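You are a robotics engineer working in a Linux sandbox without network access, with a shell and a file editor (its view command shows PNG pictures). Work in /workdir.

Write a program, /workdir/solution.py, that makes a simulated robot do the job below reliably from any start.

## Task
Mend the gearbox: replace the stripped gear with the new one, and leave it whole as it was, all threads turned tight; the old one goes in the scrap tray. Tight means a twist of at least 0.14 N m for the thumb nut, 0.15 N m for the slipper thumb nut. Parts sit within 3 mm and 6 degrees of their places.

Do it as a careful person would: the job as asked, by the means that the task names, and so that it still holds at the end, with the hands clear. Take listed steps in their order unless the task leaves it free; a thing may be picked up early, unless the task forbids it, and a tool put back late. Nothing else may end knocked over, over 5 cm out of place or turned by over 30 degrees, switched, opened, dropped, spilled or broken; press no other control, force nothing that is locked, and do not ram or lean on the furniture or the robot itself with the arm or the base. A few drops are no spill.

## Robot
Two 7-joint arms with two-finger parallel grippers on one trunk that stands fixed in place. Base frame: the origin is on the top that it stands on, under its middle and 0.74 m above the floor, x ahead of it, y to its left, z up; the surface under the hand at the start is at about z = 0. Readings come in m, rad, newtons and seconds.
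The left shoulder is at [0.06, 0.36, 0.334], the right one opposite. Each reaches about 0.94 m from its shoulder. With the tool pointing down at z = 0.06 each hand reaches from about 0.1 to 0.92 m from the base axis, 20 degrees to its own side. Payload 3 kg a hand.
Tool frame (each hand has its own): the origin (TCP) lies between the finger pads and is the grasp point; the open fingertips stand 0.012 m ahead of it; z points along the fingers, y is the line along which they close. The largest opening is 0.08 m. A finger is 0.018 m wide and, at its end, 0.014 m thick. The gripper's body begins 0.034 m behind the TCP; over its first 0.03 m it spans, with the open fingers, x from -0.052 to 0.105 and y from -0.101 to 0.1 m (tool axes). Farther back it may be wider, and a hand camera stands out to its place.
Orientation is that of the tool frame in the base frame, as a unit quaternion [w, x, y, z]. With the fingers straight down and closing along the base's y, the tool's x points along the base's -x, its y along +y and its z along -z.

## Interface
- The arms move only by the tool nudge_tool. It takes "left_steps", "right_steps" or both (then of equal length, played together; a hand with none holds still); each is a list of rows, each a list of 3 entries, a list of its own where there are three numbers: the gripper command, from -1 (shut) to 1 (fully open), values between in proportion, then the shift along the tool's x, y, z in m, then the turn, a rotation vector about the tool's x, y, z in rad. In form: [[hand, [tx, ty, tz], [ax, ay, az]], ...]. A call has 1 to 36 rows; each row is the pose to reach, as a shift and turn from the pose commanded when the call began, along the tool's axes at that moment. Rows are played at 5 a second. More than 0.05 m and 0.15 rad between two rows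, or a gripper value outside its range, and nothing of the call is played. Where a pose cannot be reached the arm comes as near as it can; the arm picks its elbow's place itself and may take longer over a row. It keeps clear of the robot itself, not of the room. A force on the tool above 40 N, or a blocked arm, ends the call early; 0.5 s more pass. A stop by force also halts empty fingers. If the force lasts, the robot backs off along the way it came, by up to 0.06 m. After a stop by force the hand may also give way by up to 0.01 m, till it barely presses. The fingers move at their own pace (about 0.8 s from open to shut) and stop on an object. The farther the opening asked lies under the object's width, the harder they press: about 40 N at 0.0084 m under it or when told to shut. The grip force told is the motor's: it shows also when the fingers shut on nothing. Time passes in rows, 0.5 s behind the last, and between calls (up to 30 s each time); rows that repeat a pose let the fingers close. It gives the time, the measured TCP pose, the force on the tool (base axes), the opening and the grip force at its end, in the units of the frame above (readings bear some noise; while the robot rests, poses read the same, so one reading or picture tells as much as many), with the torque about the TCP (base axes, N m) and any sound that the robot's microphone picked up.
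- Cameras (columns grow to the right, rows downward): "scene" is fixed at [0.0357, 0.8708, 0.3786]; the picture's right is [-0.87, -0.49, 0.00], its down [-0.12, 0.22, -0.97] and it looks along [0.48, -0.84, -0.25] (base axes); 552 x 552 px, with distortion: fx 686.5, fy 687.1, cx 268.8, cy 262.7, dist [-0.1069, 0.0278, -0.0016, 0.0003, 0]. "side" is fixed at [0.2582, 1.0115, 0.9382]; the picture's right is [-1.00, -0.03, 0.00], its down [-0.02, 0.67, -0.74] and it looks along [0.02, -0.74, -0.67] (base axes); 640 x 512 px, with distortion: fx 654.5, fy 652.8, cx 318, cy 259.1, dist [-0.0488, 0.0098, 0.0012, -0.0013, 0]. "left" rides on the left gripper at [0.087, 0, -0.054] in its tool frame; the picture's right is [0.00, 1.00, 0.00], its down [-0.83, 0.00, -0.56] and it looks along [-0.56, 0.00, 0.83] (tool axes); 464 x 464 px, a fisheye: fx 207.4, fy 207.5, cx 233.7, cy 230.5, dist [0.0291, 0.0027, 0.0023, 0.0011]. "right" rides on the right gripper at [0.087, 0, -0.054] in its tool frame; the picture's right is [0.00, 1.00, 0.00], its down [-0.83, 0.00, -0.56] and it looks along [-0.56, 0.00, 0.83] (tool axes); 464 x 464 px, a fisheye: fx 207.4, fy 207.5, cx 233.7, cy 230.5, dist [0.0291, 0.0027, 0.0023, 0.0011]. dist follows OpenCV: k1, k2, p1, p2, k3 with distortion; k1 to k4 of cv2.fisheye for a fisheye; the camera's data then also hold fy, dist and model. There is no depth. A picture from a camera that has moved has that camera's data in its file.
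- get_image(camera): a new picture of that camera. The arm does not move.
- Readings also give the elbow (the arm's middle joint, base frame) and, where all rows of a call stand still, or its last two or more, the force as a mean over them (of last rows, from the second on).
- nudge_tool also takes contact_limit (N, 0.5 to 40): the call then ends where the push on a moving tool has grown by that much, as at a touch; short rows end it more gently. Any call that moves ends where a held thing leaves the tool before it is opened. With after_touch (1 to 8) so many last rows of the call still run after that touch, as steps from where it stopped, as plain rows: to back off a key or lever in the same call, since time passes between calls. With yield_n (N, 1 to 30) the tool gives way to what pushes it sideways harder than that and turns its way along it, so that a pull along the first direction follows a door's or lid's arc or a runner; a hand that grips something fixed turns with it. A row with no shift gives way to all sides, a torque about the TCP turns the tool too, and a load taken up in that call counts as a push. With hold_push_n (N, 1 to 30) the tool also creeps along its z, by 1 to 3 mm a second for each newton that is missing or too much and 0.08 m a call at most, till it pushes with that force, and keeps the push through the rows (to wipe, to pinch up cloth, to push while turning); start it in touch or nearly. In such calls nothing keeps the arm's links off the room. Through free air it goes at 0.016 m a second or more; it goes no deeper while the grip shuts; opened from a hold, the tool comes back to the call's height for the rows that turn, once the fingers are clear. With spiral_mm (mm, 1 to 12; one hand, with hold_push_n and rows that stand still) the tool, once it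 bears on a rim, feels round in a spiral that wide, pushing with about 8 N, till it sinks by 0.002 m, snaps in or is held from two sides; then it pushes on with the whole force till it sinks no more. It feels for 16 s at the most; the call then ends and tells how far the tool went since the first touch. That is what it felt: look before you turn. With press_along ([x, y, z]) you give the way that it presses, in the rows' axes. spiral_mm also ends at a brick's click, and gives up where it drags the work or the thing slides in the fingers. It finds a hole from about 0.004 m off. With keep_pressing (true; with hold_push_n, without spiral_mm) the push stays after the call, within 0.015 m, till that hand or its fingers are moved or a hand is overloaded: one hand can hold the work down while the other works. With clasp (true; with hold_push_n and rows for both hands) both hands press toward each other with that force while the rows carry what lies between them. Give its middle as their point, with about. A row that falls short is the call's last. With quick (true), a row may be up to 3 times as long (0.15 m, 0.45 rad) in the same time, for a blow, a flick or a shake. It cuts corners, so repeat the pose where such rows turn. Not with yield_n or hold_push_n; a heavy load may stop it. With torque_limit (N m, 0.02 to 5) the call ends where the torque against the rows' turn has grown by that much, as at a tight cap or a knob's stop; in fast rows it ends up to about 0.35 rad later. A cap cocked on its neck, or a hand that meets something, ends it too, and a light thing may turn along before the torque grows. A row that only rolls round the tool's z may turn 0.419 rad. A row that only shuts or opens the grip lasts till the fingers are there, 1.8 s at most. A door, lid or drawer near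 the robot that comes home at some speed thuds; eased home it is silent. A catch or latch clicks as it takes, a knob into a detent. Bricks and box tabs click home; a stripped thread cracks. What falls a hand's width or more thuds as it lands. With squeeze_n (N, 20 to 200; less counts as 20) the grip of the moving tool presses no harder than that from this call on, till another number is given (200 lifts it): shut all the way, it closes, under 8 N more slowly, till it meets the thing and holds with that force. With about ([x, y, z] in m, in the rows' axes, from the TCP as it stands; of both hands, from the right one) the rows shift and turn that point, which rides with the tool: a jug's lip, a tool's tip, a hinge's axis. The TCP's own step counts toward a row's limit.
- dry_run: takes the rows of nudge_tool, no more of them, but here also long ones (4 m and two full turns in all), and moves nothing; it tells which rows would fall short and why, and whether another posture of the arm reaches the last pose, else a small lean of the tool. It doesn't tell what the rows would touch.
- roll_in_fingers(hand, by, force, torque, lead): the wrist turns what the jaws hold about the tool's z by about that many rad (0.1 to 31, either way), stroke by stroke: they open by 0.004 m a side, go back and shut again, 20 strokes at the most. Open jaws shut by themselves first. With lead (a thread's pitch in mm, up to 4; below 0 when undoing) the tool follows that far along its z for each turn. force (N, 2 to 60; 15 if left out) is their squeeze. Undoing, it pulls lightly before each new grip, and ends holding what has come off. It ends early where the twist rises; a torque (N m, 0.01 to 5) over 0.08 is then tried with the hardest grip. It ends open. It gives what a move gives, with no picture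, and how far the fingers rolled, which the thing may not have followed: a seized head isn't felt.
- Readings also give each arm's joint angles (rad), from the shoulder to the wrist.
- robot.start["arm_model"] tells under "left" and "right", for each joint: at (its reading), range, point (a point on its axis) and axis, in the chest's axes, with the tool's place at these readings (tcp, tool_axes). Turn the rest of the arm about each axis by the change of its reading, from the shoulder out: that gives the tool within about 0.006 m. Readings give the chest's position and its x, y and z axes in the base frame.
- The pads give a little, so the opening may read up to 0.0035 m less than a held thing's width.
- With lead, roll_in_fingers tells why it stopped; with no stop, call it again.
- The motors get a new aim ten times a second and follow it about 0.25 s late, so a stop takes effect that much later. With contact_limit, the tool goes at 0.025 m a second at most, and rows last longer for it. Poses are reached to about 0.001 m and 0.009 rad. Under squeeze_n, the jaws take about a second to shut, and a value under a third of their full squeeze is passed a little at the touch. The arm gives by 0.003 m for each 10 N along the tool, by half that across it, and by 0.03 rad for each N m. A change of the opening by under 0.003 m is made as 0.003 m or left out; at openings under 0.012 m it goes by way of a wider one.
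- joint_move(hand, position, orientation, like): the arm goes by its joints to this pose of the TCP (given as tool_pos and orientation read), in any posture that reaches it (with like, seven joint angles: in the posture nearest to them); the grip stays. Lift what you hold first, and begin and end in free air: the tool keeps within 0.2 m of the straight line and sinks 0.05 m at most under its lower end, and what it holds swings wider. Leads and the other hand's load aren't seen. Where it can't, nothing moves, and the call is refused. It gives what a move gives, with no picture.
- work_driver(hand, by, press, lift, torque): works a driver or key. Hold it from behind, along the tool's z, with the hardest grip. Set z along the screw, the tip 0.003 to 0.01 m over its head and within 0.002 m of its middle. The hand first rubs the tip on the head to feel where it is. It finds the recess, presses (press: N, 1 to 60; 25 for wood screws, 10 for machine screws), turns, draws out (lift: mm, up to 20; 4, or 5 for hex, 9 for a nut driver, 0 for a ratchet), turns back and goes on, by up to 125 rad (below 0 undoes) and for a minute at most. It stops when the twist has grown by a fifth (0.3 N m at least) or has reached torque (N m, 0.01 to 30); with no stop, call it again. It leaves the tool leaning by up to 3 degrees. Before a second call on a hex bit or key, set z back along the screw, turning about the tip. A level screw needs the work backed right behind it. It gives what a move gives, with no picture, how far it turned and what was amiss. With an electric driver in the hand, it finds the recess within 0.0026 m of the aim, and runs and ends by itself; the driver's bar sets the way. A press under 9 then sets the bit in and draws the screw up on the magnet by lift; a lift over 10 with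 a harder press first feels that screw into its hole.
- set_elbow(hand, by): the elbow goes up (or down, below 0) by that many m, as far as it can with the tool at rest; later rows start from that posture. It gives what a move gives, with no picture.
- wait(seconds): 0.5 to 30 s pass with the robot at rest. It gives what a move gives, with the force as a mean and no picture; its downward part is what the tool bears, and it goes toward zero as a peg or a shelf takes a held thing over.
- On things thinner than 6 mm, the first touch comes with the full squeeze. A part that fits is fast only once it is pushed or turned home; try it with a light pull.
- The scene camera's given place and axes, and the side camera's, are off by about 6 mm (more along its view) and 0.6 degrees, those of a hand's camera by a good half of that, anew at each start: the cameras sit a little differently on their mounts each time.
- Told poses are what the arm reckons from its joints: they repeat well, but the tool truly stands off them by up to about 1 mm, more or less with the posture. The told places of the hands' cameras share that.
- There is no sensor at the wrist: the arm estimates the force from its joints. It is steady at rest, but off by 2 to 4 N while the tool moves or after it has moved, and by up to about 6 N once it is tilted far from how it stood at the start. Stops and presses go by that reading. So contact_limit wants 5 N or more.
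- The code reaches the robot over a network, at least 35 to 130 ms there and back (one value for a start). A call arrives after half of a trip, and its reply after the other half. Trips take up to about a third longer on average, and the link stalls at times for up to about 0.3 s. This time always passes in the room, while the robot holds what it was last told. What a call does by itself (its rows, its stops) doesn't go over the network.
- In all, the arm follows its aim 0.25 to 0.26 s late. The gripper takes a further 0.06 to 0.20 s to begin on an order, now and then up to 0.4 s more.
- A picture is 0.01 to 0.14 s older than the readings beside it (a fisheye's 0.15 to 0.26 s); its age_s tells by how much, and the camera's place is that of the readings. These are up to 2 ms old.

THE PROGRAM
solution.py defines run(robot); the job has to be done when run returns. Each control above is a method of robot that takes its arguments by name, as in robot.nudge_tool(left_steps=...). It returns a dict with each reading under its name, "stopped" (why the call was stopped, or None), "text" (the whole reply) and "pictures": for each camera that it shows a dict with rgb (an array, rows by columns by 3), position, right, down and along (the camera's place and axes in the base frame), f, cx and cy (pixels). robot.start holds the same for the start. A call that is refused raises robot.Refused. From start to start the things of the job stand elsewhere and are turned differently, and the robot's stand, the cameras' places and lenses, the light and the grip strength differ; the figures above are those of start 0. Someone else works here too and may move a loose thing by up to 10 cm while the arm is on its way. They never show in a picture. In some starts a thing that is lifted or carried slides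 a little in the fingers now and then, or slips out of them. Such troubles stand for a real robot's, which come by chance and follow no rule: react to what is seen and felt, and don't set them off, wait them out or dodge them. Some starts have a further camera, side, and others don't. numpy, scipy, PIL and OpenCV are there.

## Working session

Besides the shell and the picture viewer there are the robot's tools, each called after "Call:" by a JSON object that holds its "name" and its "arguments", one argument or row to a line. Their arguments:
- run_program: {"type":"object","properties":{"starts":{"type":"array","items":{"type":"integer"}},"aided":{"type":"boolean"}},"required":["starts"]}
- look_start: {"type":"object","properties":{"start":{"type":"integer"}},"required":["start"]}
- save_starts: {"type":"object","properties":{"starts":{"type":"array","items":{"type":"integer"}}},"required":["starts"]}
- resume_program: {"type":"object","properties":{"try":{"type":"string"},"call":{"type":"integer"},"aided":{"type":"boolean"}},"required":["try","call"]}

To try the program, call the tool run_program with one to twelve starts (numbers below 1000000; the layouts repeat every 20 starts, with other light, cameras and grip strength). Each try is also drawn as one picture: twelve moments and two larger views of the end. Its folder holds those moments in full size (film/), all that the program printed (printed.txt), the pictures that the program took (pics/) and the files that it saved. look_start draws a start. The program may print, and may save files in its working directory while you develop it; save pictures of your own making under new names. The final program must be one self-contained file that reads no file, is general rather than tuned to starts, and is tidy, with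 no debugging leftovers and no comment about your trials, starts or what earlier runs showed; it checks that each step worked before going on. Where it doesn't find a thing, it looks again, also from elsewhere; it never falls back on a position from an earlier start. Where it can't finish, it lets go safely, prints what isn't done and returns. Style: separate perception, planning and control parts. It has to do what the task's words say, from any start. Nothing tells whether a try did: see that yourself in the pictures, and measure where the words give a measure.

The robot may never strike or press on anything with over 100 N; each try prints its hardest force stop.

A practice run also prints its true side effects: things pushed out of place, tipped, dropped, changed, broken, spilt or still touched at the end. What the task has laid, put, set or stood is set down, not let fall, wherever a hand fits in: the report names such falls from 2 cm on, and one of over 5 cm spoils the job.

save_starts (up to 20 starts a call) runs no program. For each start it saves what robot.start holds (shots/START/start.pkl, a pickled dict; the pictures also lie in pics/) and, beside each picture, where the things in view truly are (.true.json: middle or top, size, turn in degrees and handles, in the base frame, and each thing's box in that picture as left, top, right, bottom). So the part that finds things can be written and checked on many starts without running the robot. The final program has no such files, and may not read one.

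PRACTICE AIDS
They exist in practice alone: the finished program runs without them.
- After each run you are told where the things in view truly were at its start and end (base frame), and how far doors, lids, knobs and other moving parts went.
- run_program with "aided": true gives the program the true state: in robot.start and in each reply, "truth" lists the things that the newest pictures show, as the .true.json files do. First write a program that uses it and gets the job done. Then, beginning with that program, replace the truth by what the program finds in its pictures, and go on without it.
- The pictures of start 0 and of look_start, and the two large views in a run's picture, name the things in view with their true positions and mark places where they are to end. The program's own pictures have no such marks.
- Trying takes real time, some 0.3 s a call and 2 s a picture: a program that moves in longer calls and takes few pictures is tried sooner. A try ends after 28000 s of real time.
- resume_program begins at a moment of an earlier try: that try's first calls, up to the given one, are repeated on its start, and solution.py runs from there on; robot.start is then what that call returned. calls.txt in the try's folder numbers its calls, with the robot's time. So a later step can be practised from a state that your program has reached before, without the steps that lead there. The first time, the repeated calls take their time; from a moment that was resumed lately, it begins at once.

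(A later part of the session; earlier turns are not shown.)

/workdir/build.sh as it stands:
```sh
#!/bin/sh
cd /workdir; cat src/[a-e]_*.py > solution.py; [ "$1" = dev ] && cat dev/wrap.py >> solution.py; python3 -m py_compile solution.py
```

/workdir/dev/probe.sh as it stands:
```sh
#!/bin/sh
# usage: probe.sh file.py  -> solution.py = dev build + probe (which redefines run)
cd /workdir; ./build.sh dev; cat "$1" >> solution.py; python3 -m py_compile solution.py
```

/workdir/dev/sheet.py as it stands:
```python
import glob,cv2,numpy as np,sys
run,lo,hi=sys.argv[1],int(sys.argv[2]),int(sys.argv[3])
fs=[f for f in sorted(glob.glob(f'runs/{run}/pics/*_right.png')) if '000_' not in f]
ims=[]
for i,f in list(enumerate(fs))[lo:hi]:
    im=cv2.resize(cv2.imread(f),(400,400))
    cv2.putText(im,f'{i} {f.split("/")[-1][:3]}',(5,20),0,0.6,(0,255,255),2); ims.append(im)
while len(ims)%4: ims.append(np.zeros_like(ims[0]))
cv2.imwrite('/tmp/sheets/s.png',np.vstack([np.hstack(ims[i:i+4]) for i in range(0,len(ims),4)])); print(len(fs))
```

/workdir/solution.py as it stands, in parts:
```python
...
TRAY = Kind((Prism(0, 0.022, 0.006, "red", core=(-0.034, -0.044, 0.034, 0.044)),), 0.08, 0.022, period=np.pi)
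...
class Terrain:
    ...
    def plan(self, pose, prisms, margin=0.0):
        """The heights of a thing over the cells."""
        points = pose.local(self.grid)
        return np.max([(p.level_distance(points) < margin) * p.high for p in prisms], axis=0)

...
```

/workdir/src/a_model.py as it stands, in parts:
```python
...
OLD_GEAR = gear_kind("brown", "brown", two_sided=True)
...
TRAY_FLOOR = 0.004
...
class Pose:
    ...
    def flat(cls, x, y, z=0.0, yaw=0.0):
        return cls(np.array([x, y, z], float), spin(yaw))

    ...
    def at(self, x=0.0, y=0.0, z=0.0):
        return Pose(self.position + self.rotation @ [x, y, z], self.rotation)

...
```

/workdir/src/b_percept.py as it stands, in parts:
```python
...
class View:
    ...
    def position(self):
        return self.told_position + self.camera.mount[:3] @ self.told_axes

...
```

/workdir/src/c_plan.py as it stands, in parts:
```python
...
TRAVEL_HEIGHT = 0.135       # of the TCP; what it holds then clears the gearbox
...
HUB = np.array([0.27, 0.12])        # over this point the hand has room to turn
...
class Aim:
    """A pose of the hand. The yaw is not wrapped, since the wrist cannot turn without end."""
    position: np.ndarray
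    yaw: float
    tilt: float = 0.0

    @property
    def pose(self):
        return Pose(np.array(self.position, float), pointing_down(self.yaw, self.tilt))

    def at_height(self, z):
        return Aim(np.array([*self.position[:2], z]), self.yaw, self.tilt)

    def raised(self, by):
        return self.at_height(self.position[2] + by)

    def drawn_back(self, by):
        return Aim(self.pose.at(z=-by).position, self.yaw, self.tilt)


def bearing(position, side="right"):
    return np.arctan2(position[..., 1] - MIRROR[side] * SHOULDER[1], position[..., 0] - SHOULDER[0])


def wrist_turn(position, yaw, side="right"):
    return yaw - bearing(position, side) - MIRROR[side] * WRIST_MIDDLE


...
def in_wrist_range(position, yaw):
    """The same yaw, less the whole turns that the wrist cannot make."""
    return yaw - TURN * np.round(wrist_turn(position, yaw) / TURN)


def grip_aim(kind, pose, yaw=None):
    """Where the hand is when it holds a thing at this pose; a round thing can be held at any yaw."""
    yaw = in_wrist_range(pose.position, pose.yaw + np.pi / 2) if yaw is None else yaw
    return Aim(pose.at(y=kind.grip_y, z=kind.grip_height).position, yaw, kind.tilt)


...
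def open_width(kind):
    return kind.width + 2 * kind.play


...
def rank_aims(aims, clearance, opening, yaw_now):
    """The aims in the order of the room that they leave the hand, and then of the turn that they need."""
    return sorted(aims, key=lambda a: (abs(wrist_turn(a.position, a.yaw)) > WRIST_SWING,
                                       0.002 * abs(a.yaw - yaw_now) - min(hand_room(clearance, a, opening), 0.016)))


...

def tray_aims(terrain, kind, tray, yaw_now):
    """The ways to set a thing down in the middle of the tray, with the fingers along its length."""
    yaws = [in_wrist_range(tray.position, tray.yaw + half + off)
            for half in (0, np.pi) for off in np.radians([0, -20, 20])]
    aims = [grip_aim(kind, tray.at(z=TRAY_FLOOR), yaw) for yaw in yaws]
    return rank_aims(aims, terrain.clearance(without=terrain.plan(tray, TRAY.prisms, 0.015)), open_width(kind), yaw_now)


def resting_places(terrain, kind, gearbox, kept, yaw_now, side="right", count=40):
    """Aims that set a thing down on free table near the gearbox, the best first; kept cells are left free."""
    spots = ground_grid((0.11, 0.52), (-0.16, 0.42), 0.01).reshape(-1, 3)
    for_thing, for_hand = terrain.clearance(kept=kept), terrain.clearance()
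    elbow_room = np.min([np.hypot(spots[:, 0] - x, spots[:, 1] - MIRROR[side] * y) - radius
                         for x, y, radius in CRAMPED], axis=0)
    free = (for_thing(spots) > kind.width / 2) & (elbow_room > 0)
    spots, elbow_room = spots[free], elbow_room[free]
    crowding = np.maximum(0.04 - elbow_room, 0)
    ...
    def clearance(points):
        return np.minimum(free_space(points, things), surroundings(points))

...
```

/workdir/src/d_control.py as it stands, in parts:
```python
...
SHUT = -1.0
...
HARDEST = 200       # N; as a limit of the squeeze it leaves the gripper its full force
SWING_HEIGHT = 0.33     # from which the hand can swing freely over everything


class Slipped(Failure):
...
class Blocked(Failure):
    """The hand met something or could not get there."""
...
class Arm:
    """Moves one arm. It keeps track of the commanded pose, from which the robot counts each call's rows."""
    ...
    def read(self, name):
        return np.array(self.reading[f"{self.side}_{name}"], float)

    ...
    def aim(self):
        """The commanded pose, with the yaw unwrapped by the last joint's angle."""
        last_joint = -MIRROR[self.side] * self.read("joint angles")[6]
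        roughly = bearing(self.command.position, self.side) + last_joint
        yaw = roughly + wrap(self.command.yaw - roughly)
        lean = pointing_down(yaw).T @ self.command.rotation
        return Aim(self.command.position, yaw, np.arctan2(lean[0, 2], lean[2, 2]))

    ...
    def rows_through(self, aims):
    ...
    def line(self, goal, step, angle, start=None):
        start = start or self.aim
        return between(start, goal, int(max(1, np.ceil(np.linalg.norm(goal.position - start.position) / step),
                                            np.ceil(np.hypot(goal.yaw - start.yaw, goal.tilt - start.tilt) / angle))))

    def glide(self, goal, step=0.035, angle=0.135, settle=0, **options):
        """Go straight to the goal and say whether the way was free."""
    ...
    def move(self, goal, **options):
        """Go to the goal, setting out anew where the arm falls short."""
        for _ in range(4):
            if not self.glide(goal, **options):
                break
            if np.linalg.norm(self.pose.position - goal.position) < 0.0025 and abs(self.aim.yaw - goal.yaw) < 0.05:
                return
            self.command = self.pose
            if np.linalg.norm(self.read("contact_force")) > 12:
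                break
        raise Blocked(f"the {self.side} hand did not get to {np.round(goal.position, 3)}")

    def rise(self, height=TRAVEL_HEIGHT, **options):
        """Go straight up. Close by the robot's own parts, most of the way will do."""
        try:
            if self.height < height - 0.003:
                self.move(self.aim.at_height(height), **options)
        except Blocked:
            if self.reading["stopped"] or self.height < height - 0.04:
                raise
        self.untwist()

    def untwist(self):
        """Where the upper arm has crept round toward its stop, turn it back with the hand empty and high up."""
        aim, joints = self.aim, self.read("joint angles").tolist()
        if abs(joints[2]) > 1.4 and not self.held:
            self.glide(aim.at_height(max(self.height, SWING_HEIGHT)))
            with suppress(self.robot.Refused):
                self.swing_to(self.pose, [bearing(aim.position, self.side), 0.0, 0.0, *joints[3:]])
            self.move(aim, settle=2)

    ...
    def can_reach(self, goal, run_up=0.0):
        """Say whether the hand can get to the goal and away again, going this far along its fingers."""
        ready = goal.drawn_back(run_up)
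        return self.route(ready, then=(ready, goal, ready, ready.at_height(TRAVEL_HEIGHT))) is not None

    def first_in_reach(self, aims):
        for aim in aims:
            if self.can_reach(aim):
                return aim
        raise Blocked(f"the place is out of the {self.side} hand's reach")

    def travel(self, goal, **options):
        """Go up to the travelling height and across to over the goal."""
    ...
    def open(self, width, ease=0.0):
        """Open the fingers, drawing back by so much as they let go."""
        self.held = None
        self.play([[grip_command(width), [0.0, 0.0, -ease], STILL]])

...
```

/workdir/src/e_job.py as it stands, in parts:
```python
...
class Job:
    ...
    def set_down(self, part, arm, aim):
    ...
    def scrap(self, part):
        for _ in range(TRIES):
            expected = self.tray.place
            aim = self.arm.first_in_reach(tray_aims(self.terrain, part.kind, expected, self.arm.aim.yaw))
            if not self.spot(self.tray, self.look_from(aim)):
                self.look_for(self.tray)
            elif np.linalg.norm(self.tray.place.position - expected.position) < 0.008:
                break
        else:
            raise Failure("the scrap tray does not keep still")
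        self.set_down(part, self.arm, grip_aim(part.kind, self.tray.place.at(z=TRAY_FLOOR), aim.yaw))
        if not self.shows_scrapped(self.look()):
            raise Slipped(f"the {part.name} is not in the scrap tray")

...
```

```bash
cd /workdir && cat > dev/p10.py <<'E'

def run(robot):
    a=Arm(robot,'right')
    def show(tag):
        r=a.reading; print(tag,_mm(r['right_tool_pos']),'yaw%.0f tilt%.0f'%(np.degrees(a.aim.yaw),np.degrees(a.aim.tilt)),r['right_joint angles'],r['right_elbow'],r['right_contact_force'],r.get('stopped'))
    show('start'); print(robot.start.get('text','')[:1500])
    up=[a.aim.at_height(z) for z in (0.04,0.06,0.08,0.1,0.12,0.135)]
    print(robot.dry_run(right_steps=a.rows_through(up))['text'])
    for k in range(2):
        a.glide(a.aim.at_height(0.135)); show('rise'); print(a.reading['text'][:700])
    for dx,dy in ((0.03,0),(0.06,0),(0.1,0),(0.174,-0.044)):
        g=Aim(a.aim.position*[1,1,0]+[dx,dy,0.135],a.aim.yaw,a.aim.tilt)
        print(dx,dy,robot.dry_run(right_steps=a.rows_through(a.line(g,0.02,0.1)))['text'])
E
dev/probe.sh dev/p10.py; ls runs/036_start229; cat runs/036_start229/pics/$(ls runs/036_start229/pics | grep json | tail -1)
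```

```text
calls.txt
film
film.png
pics
printed.txt
solution.py
{"position": [0.1469, 0.1131, 0.2087], "right": [-0.7092, -0.7049, -0.0065], "down": [-0.6679, 0.669, 0.3261], "along": [-0.2255, 0.2356, -0.9454], "f": 207.4, "cx": 233.7, "cy": 230.5, "fy": 207.5, "dist": [0.0291, 0.0027, 0.0023, 0.0011], "model": "fisheye", "age_s": 0.183}
```

Call:
{"name": "resume_program", "arguments": {
  "try": "036_start229",
  "call": 227
}}

```text
start 229: the program ran to its end; ended at 446 s after 7 calls; force stops 0; side effects: none; picture: runs/037_start229/film.png
truly, at the start (base frame, m): differential gear middle [0.26, 0.194, 0.034], turned -90.0 degrees; new gear middle [0.204, 0.003, 0.009], turned 83.0 degrees; gear cover middle [0.26, 0.165, 0.037], turned -90.0 degrees; slipper spur gear middle [0.26, 0.131, 0.062], turned -90.0 degrees; pressure plate middle [0.26, 0.131, 0.071], turned -90.0 degrees; slipper spring middle [0.26, 0.131, 0.083], turned -90.0 degrees; thumb nut middle [0.26, 0.24, 0.055], turned -90.0 degrees; thumb nut middle [0.26, 0.09, 0.055], turned -90.0 degrees; slipper thumb nut middle [0.26, 0.131, 0.097], turned -90.0 degrees; scrap tray top [0.096, 0.164, 0.004], turned 64.0 degrees; gearbox leaflet middle [0.516, 0.19, 0.133], turned -86.0 degrees; orange t-shirt middle [0.551, 0.59, 0.039], its own corners (two of the hem, then the upper outer ends) [[0.631, 0.586, 0.006], [0.556, 0.567, 0.005], [0.534, 0.689, 0.005], [0.612, 0.517, 0.007]], the middle of its top edge [0.461, 0.643, 0.005], 17% lying open; laundry tub middle [0.56, 0.6, 0.045], turned -90.0 degrees
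truly, at the end (base frame, m): differential gear middle [0.26, 0.194, 0.034], turned -90.0 degrees; new gear middle [0.204, 0.003, 0.009], turned 83.0 degrees; gear cover middle [0.319, -0.001, 0.011], turned 60.0 degrees; inner slipper plate middle [0.23, -0.059, 0.005], turned -90.0 degrees; slipper spur gear middle [0.36, -0.079, 0.004], turned -91.0 degrees; pressure plate middle [0.319, 0.37, 0.005], turned -150.0 degrees; slipper spring middle [0.16, 0.09, 0.007], turned 180.0 degrees; thumb nut middle [0.44, -0.119, 0.007], turned 170.0 degrees; thumb nut middle [0.16, 0.05, 0.007], turned -154.0 degrees; slipper thumb nut middle [0.289, 0.32, 0.007], turned -8.0 degrees; stripped gear middle [0.097, 0.164, 0.013], turned -45.0 degrees; scrap tray top [0.096, 0.164, 0.004], turned 64.0 degrees; scrap tray middle [0.096, 0.164, 0.011], turned 64.0 degrees; white lead middle [0.195, -0.194, 0.003]; gearbox leaflet middle [0.516, 0.19, 0.133], turned -86.0 degrees; black lead middle [0.285, -0.194, 0.003]
45, -0.353, 1.759, 0.0]
left_elbow: [0.0289, 0.4731, 0.6391]
right_tool_pos: [0.097, 0.1636, 0.0246]
right_orientation: [0.049, 0.915, -0.383, 0.119]
right_contact_force: [-1.0, 0.3, 0.8]
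right_wrist_torque: [-0.05, -0.04, 0.05]
right_opening: 0.0396
right_grasp_force: 0.0
right_joint angles: [1.011, 0.656, 0.513, 2.096, -0.754, 0.787, -0.265]
right_elbow: [0.1581, -0.1269, 0.5411]
right joints allow a turn about the tool's z of: [1.571, 0.0]
chest position: [0.0, 0.0002, 0.3339]
chest axes: [[1.0, 0.0, 0.0], [0.0, 1.0, 0.0], [0.0, 0.0, 1.0]]
right hand would fall short: row 4, 5, 6 (row 4: the arm would meet the other arm; short by 0.013 m and 0.0 rad; another posture of the arm reaches the last pose)
rise (97.2,164.3,88.0) yaw135 tilt15 [0.949, 0.515, 0.6, 2.129, -0.637, 0.88, -0.351] [0.147, -0.158, 0.5761] [-1.0, 0.9, 1.5] None
time: 444.6
left_tool_pos: [0.4798, 0.5002, 0.5796]
left_orientation: [0.0, 0.001, 1.0, 0.0]
left_contact_force: [-0.9, 0.0, -0.9]
left_wrist_torque: [-0.04, -0.14, 0.14]
left_opening: 0.0799
left_grasp_force: 0.0
left_joint angles: [0.784, -0.506, -0.778, 1.745, -0.353, 1.759, 0.0]
left_elbow: [0.0289, 0.4731, 0.6391]
right_tool_pos: [0.0972, 0.1643, 0.088]
right_orientation: [0.052, 0.915, -0.382, 0.122]
right_contact_force: [-1.0, 0.9, 1.5]
right_wrist_torque: [-0.01, -0.04, 0.02]
right_opening: 0.0396
right_grasp_force: 0.0
right_joint angles: [0.949, 0.515, 0.6, 2.129, -0.637, 0.88, -0.351]
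right_elbow: [0.147, -0.158, 0.5761]
right hand out of reach, approached as far as the arm can: r
rise (97.0,164.4,87.8) yaw135 tilt15 [0.949, 0.515, 0.6, 2.129, -0.637, 0.88, -0.351] [0.1469, -0.158, 0.5749] [-1.1, 0.9, 1.4] None
time: 445.4
left_tool_pos: [0.4798, 0.5003, 0.5796]
left_orientation: [0.0, 0.001, 1.0, 0.0]
left_contact_force: [-0.9, -0.1, -1.0]
left_wrist_torque: [-0.04, -0.14, 0.14]
left_opening: 0.0799
left_grasp_force: 0.0
left_joint angles: [0.784, -0.506, -0.778, 1.745, -0.353, 1.759, 0.0]
left_elbow: [0.0289, 0.4731, 0.6391]
right_tool_pos: [0.097, 0.1644, 0.0878]
right_orientation: [0.052, 0.915, -0.382, 0.122]
right_contact_force: [-1.1, 0.9, 1.4]
right_wrist_torque: [-0.02, -0.05, 0.03]
right_opening: 0.0396
right_grasp_force: 0.1
right_joint angles: [0.949, 0.515, 0.6, 2.129, -0.637, 0.88, -0.351]
right_elbow: [0.1469, -0.158, 0.5749]
right hand out of reach, approached as far as the arm can:
0.03 0 every row is in reach
0.06 0 every row is in reach
0.1 0 every row is in reach
0.174 -0.044 every row is in reach
```

```bash
cd /workdir && python3 - <<'E'
p='src/d_control.py'; s=open(p).read()
old=s[s.index('    def rise(self'):s.index('    def untwist(self):')]
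new='''    def rise(self, height=TRAVEL_HEIGHT, **options):
        """Go straight up. Where the robot's own parts are in the way, go on at a slant toward the hub."""
        for aside in (0.0, 0.02, 0.02, 0.03):
            try:
                if self.height < height - 0.003:
                    self.move(self.aim.inward(aside).at_height(height), **options)
            except Blocked:
                if self.pressed:
                    raise
        if self.height < height - 0.04:
            raise Blocked(f"the {self.side} hand cannot rise")
        self.untwist()

'''
s=s.replace(old,new)
s=s.replace('''    @property
    def aim(self):
        """The commanded pose''','''    @property
    def pressed(self):
        """Whether the hand has met something."""
        return bool(self.reading["stopped"]) or np.linalg.norm(self.read("contact_force")) > 12

    @property
    def aim(self):
        """The commanded pose''')
s=s.replace('''            if np.linalg.norm(self.read("contact_force")) > 12:
                break
''','''            if self.pressed:
                break
''')
open(p,'w').write(s)
p='src/c_plan.py'; s=open(p).read()
s=s.replace('''    def drawn_back(self, by):
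        return Aim(self.pose.at(z=-by).position, self.yaw, self.tilt)
''','''    def drawn_back(self, by):
        return Aim(self.pose.at(z=-by).position, self.yaw, self.tilt)

    def inward(self, by):
        """Shifted toward the hub, and so away from the robot's own parts."""
        way = np.array([*(HUB - self.position[:2]), 0.0])
        return Aim(self.position + by * way / max(np.linalg.norm(way), 0.05), self.yaw, self.tilt)
''')
open(p,'w').write(s)
E
cat > dev/p11.py <<'E'

def run(robot):
    a=Arm(robot,'right'); a.held=OLD_GEAR; a.grip=SHUT
    def show(tag):
        r=a.reading; print(tag,_mm(r['right_tool_pos']),'yaw%.0f tilt%.0f'%(np.degrees(a.aim.yaw),np.degrees(a.aim.tilt)),r['right_joint angles'],r.get('stopped'))
    show('start')
    tray=Pose.flat(0.096,0.164,0,np.radians(64))
    for half in (0,np.pi):
        for off in np.radians([-40,-20,0,20,40]):
            aim=grip_aim(OLD_GEAR,tray.at(z=TRAY_FLOOR),in_wrist_range(tray.position,tray.yaw+half+off))
            print('yaw %.0f wrist %.0f'%(np.degrees(aim.yaw),np.degrees(wrist_turn(aim.position,aim.yaw))),[(m,a.can_reach(aim.inward(-m))) for m in (-0.02,-0.01,0,0.01,0.02,0.03)])
    aim=grip_aim(OLD_GEAR,tray.at(z=TRAY_FLOOR),np.radians(135))
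    a.travel(aim); show('over'); a.move(aim.raised(0.03)); a.glide(aim,step=0.005,contact_limit=8); a.open(0.04,0.001); show('down'); a.rise(); show('up')
E
dev/probe.sh dev/p11.py; python3 dev/sheet.py 036_start213 8 32
```

```text
61
```

Call:
{"name": "resume_program", "arguments": {
  "try": "036_start229",
  "call": 218
}}

```text
start 229: the program crashed; ended at 450 s after 86 calls; force stops 0; side effects: gb worn is still touched; picture: runs/038_start229/film.png
truly, at the start (base frame, m): differential gear middle [0.26, 0.194, 0.034], turned -90.0 degrees; new gear middle [0.204, 0.003, 0.009], turned 83.0 degrees; gear cover middle [0.26, 0.165, 0.037], turned -90.0 degrees; slipper spur gear middle [0.26, 0.131, 0.062], turned -90.0 degrees; pressure plate middle [0.26, 0.131, 0.071], turned -90.0 degrees; slipper spring middle [0.26, 0.131, 0.083], turned -90.0 degrees; thumb nut middle [0.26, 0.24, 0.055], turned -90.0 degrees; thumb nut middle [0.26, 0.09, 0.055], turned -90.0 degrees; slipper thumb nut middle [0.26, 0.131, 0.097], turned -90.0 degrees; scrap tray top [0.096, 0.164, 0.004], turned 64.0 degrees; gearbox leaflet middle [0.516, 0.19, 0.133], turned -86.0 degrees; orange t-shirt middle [0.551, 0.59, 0.039], its own corners (two of the hem, then the upper outer ends) [[0.631, 0.586, 0.006], [0.556, 0.567, 0.005], [0.534, 0.689, 0.005], [0.612, 0.517, 0.007]], the middle of its top edge [0.461, 0.643, 0.005], 17% lying open; laundry tub middle [0.56, 0.6, 0.045], turned -90.0 degrees
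truly, at the end (base frame, m): differential gear middle [0.26, 0.194, 0.034], turned -90.0 degrees; new gear middle [0.204, 0.003, 0.009], turned 83.0 degrees; gear cover middle [0.319, -0.001, 0.011], turned 60.0 degrees; inner slipper plate middle [0.23, -0.059, 0.005], turned -90.0 degrees; slipper spur gear middle [0.36, -0.079, 0.004], turned -91.0 degrees; pressure plate middle [0.319, 0.37, 0.005], turned -150.0 degrees; slipper spring middle [0.16, 0.09, 0.007], turned 180.0 degrees; thumb nut middle [0.44, -0.119, 0.007], turned 170.0 degrees; thumb nut middle [0.16, 0.05, 0.007], turned -154.0 degrees; slipper thumb nut middle [0.289, 0.32, 0.007], turned -8.0 degrees; stripped gear middle [0.097, 0.164, 0.123], turned -45.0 degrees; scrap tray top [0.096, 0.164, 0.004], turned 64.0 degrees; scrap tray middle [0.096, 0.164, 0.011], turned 64.0 degrees; white lead middle [0.195, -0.194, 0.003]; gearbox leaflet middle [0.516, 0.19, 0.133], turned -86.0 degrees; black lead middle [0.285, -0.194, 0.003]
start (260.0,153.8,135.1) yaw90 tilt15 [0.763, 0.461, 0.485, 2.002, -0.349, 1.012, -0.115] None
yaw 24 wrist -107 [(-0.02, False), (-0.01, False), (0, False), (0.01, False), (0.02, False), (0.03, False)]
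yaw 44 wrist -87 [(-0.02, True), (-0.01, True), (0, False), (0.01, False), (0.02, False), (0.03, False)]
yaw 64 wrist -67 [(-0.02, True), (-0.01, True), (0, True), (0.01, True), (0.02, True), (0.03, True)]
yaw 84 wrist -47 [(-0.02, True), (-0.01, True), (0, True), (0.01, True), (0.02, False), (0.03, False)]
yaw 104 wrist -27 [(-0.02, True), (-0.01, True), (0, True), (0.01, False), (0.02, False), (0.03, False)]
yaw 204 wrist 73 [(-0.02, True), (-0.01, True), (0, True), (0.01, False), (0.02, False), (0.03, False)]
yaw 224 wrist 93 [(-0.02, True), (-0.01, True), (0, True), (0.01, True), (0.02, True), (0.03, True)]
yaw 244 wrist 113 [(-0.02, True), (-0.01, True), (0, True), (0.01, True), (0.02, True), (0.03, True)]
yaw 264 wrist 133 [(-0.02, True), (-0.01, True), (0, True), (0.01, True), (0.02, True), (0.03, False)]
yaw 284 wrist 153 [(-0.02, True), (-0.01, True), (0, True), (0.01, True), (0.02, True), (0.03, False)]
over (96.1,163.7,134.0) yaw135 tilt15 [0.913, 0.407, 0.654, 2.149, -0.557, 0.935, -0.41] None
Traceback (most recent call last):
  File "solution.py", line 1855, in run
    a.travel(aim); show('over'); a.move(aim.raised(0.03)); a.glide(aim,step=0.005,contact_limit=8); a.open(0.04,0.001); show('down'); a.rise(); show('up')
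                                 ~~~~~~^^^^^^^^^^^^^^^^^^
  File "solution.py", line 1172, in move
    raise Blocked(f"the {self.side} hand did not get to {np.round(goal.position, 3)}")
<run_path>.Blocked: the right hand did not get to [0.096 0.164 0.054]
```

View /tmp/sheets/s.png

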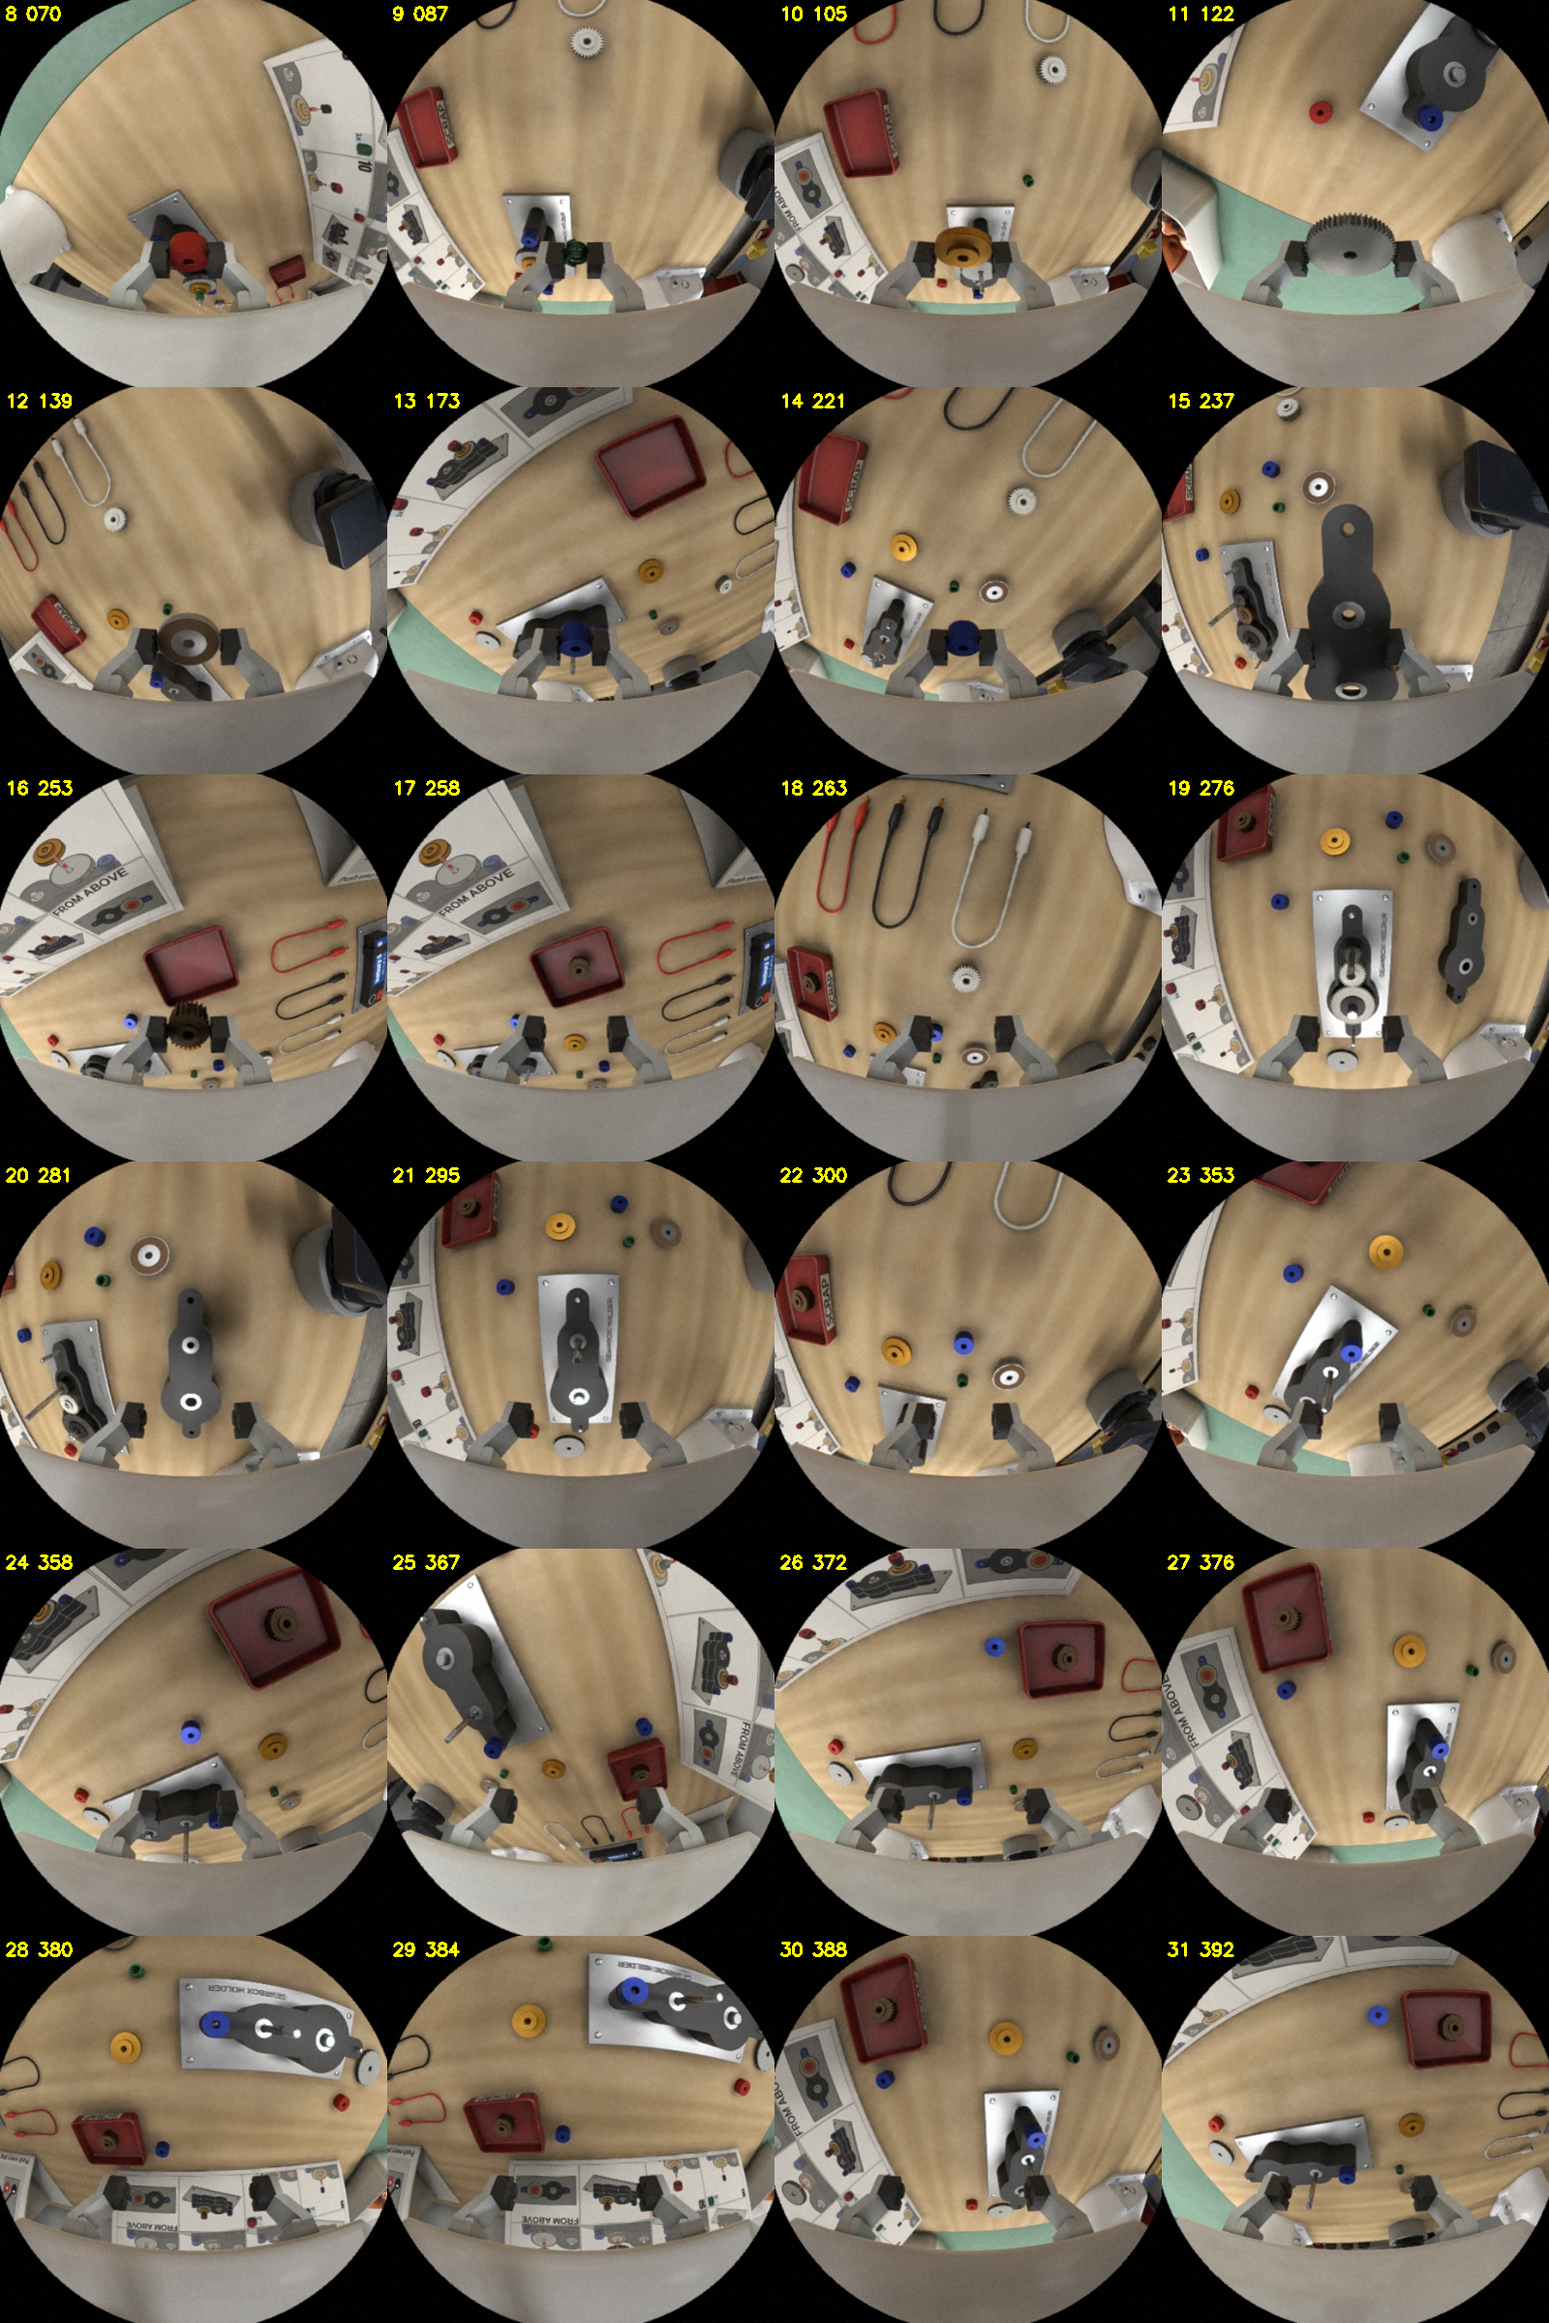

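```bash
cd /workdir && cat > dev/seq.py <<'E'
import sys
for s in sys.argv[1:]:
    out=[];n=0;k=0
    for t in open(f'runs/{s}/calls.txt'):
        if 'get_image' in t or 'joint_move' in t:
            if n: out.append(f'm{n}'); n=0
            if 'get_image' in t: out.append(f'P{k}'); k+=1
            else: out.append('J')
        elif 'dry_run' not in t: n+=1
    print(s,' '.join(out[18:]))
E
python3 dev/seq.py $(cd runs; ls -d 036_*)
```

```text
036_start212 m20 P8 m11 P9 m11 P10 m11 P11 m11 P12 m24 P13 m39 P14 m11 P15 m11 P16 m4 P17 m2 P18 m10 P19 m2 P20 m11 P21 m2 P22 m55 P23 m2 P24 m36 P25 m2 P26 m10 P27 m2 P28 m10 P29 m2 P30 m10 P31 m2 P32 m10 P33 m2 P34 m35 P35 m1 P36 m1 P37 m1 P38
036_start213 m20 P8 m11 P9 m11 P10 m11 P11 m11 P12 m24 P13 m38 P14 m11 P15 m11 P16 m4 P17 m2 P18 m10 P19 m2 P20 m10 P21 m2 P22 m47 P23 m2 P24 m6 P25 m1 P26 m1 P27 m1 P28 m1 P29 m1 P30 m1 P31 m1 P32 m10 P33 m1 P34 m1 P35 m1 P36 m10 P37 m1 P38 m1 P39 m1 P40 m8 P41 m5 P42 m1 P43 m1 P44 m1 P45 m2 P46 m32 P47 m2 P48 m10 P49 m2 P50 m10 P51 m2 P52 m10 P53 m2 P54 m10 P55 m2 P56 m36 P57 m1 P58 m1 P59 m1 P60
036_start214 m20 P8 m11 P9 m11 P10 m11 P11 m11 P12 m24 P13 m6 J m34 P14 m11 P15 m13 P16 m4 P17 m2 P18 m10 P19 m2 P20 m10 P21 m2 P22 m95 P23 m2 P24 m56 P25 m2 P26 m10 P27 m2 P28 m10 P29 m2 P30 m10 P31 m2 P32 m10 P33 m2 P34 m48 P35 m1 P36 m1 P37 m1 P38
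036_start215 m20 P8 m11 P9 m11 P10 m11 P11 m11 P12 m24 P13 m40 P14 m13 P15 m11 P16 m4 P17 m2 P18 m10 P19 m2 P20 m10 P21 m4 P22 m49 P23 m2 P24 m51 P25 m2 P26 m10 P27 m2 P28 m10 P29 m2 P30 m10 P31 m2 P32 m10 P33 m2 P34 m40 P35 m1 P36 m1 P37 m1 P38
036_start216 m20 P8 m11 P9 m11 P10 m11 P11 m11 P12 m25 P13 m38 P14 m11 P15 m11 P16 m4 P17 m2 P18 m10 P19 m2 P20 m10 P21 m2 P22 m59 P23 m2 P24 m40 P25 m2 P26 m10 P27 m2 P28 m10 P29 m2 P30 m10 P31 m2 P32 m10 P33 m2 P34 m35 P35 m1 P36 m1 P37 m1 P38
036_start217 m20 P8 m11 P9 m13 P10 m13 P11 m11 P12 m27 P13 m38 P14 m11 P15 m11 P16 m4 P17 m2 P18 m10 P19 m2 P20 m11 P21 m2 P22 m6 P23 m1 P24 m1 P25 m1 P26 m1 P27 m1 P28 m1 P29 m1 P30 m2 P31 m47 P32 m2 P33 m38 P34 m2 P35 m10 P36 m2 P37 m10 P38 m4 P39 m10 P40 m2 P41 m10 P42 m2 P43 m36 P44 m1 P45 m1 P46 m1 P47
036_start218 m20 P8 m11 P9 m11 P10 m11 P11 m11 P12 m24 P13 m39 P14 m11 P15 m11 P16 m4 P17 m2 P18 m10 P19 m2 P20 m11 P21 m2 P22 m48 P23 m2 P24 m43 P25 m2 J m2 P26 m10 P27 m2 P28 m10 P29 m2 P30 m10 P31 m2 P32 m10 P33 m2 P34 m44 P35 m1 P36 m1 P37 m1 P38
036_start219 m20 P8 m11 P9 m11 P10 m11 P11 m11 P12 m24 P13 m40 P14 m11 P15 m11 P16 m4 P17 m2 P18 m10 P19 m2 P20 m10 P21 m2 P22 m47 P23 m2 P24 m46 P25 m2 J m2 P26 m10 P27 m2 P28 m10 P29 m2 P30 m10 P31 m2 P32 m10 P33 m2 P34 m36 P35 m1 P36 m1 P37 m1 P38
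036_start223 m20 P8 m11 P9 m11 P10 m11 P11 m11 P12 m24 P13 m38 P14 m11 P15 m11 P16 m4 P17 m2 P18 m10 P19 m2 P20 m10 P21 m2 P22 m51 P23 m2 P24 m36 P25 m2 P26 m10 P27 m2 P28 m10 P29 m2 P30 m10 P31 m2 P32 m10 P33 m2 P34 m36 P35 m1 P36 m1 P37 m1 P38
036_start226 m20 P8 m11 P9 m11 P10 m11 P11 m11 P12 m25 P13 m38 P14 m11 P15 m11 P16 m4 P17 m2 P18 m10 P19 m2 P20 m10 P21 m2 P22 m47 P23 m2 P24 m36 P25 m2 P26 m10 P27 m2 P28 m10 P29 m2 P30 m10 P31 m2 P32 m10 P33 m2 P34 m36 P35 m1 P36 m1 P37 m1 P38
036_start227 m20 P8 m11 P9 m11 P10 m11 P11 m11 P12 m24 P13 m38 P14 m11 P15 m11 P16 m4 P17 m2 P18 m10 P19 m2 P20 m11 P21 m2 P22 m47 P23 m2 P24 m39 P25 m2 P26 m10 P27 m2 P28 m10 P29 m2 P30 m10 P31 m2 P32 m10 P33 m2 P34 m40 P35 m1 P36 m1 P37 m1 P38
036_start229 m20 P8 m11 P9 m11 P10 m13 P11 m13 P12 m27 P13 m38 P14 m12 P15 m11 P16
```

```bash
cd /workdir && python3 - <<'E'
p='src/c_plan.py'; s=open(p).read()
old=s[s.index('def tray_aims('):s.index('def resting_places(')]
new='''def tray_aims(terrain, kind, tray, yaw_now):
    """The ways to set a thing down in the middle of the tray, with the fingers along its length.

    Each has a twin with the hand upright, which needs less room beside the robot's own parts.
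    """
    yaws = [in_wrist_range(tray.position, tray.yaw + half + off)
            for half in (0, np.pi) for off in np.radians([0, -20, 20])]
    upright = replace(kind, tilt=0.0, grip_height=kind.grip_height + kind.width / 2 * np.sin(kind.tilt))
    aims = [grip_aim(held, tray.at(z=TRAY_FLOOR), yaw) for yaw in yaws for held in (kind, upright)]
    return rank_aims(aims, terrain.clearance(without=terrain.plan(tray, TRAY.prisms, 0.015)), open_width(kind), yaw_now)


'''
s=s.replace(old,new); open(p,'w').write(s)
p='src/d_control.py'; s=open(p).read()
s=s.replace('''    def first_in_reach(self, aims):
        for aim in aims:
''','''    def first_in_reach(self, aims):
        """The first aim that the hand can get to. Among the best ones, those with reach to spare come first."""
        with_spare = (aim for aim in aims[:12] if self.can_reach(aim.inward(-SPARE_REACH)))
        for aim in chain(with_spare, aims):
''')
s=s.replace('''SWING_HEIGHT = 0.33     # from which the hand can swing freely over everything
''','''SWING_HEIGHT = 0.33     # from which the hand can swing freely over everything
SPARE_REACH = 0.015     # the arm's posture, and with it the edge of its reach, depends on the way that it came
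''')
open(p,'w').write(s)
p='src/e_job.py'; s=open(p).read()
s=s.replace('''        self.set_down(part, self.arm, grip_aim(part.kind, self.tray.place.at(z=TRAY_FLOOR), aim.yaw))
''','''        self.set_down(part, self.arm, replace(aim, position=aim.position + self.tray.place.position - expected.position))
''')
open(p,'w').write(s)
E
./build.sh; python3 dev/lint.py; grep -n "replace(aim, position=aim.position + self.tray" solution.py | awk '{print length}'
```

```text
unused def run 1763
long lines >120: 1 max 121
1582 121
126
```

```bash
cd /workdir && python3 - <<'E'
p='src/e_job.py'; s=open(p).read()
s=s.replace('''        self.set_down(part, self.arm, replace(aim, position=aim.position + self.tray.place.position - expected.position))
''','''        shift = self.tray.place.position - expected.position
        self.set_down(part, self.arm, replace(aim, position=aim.position + shift))
''')
open(p,'w').write(s)
E
./build.sh; python3 dev/lint.py; ./build.sh dev
```

```text
unused def run 1764
long lines >120: 0 max 120
```

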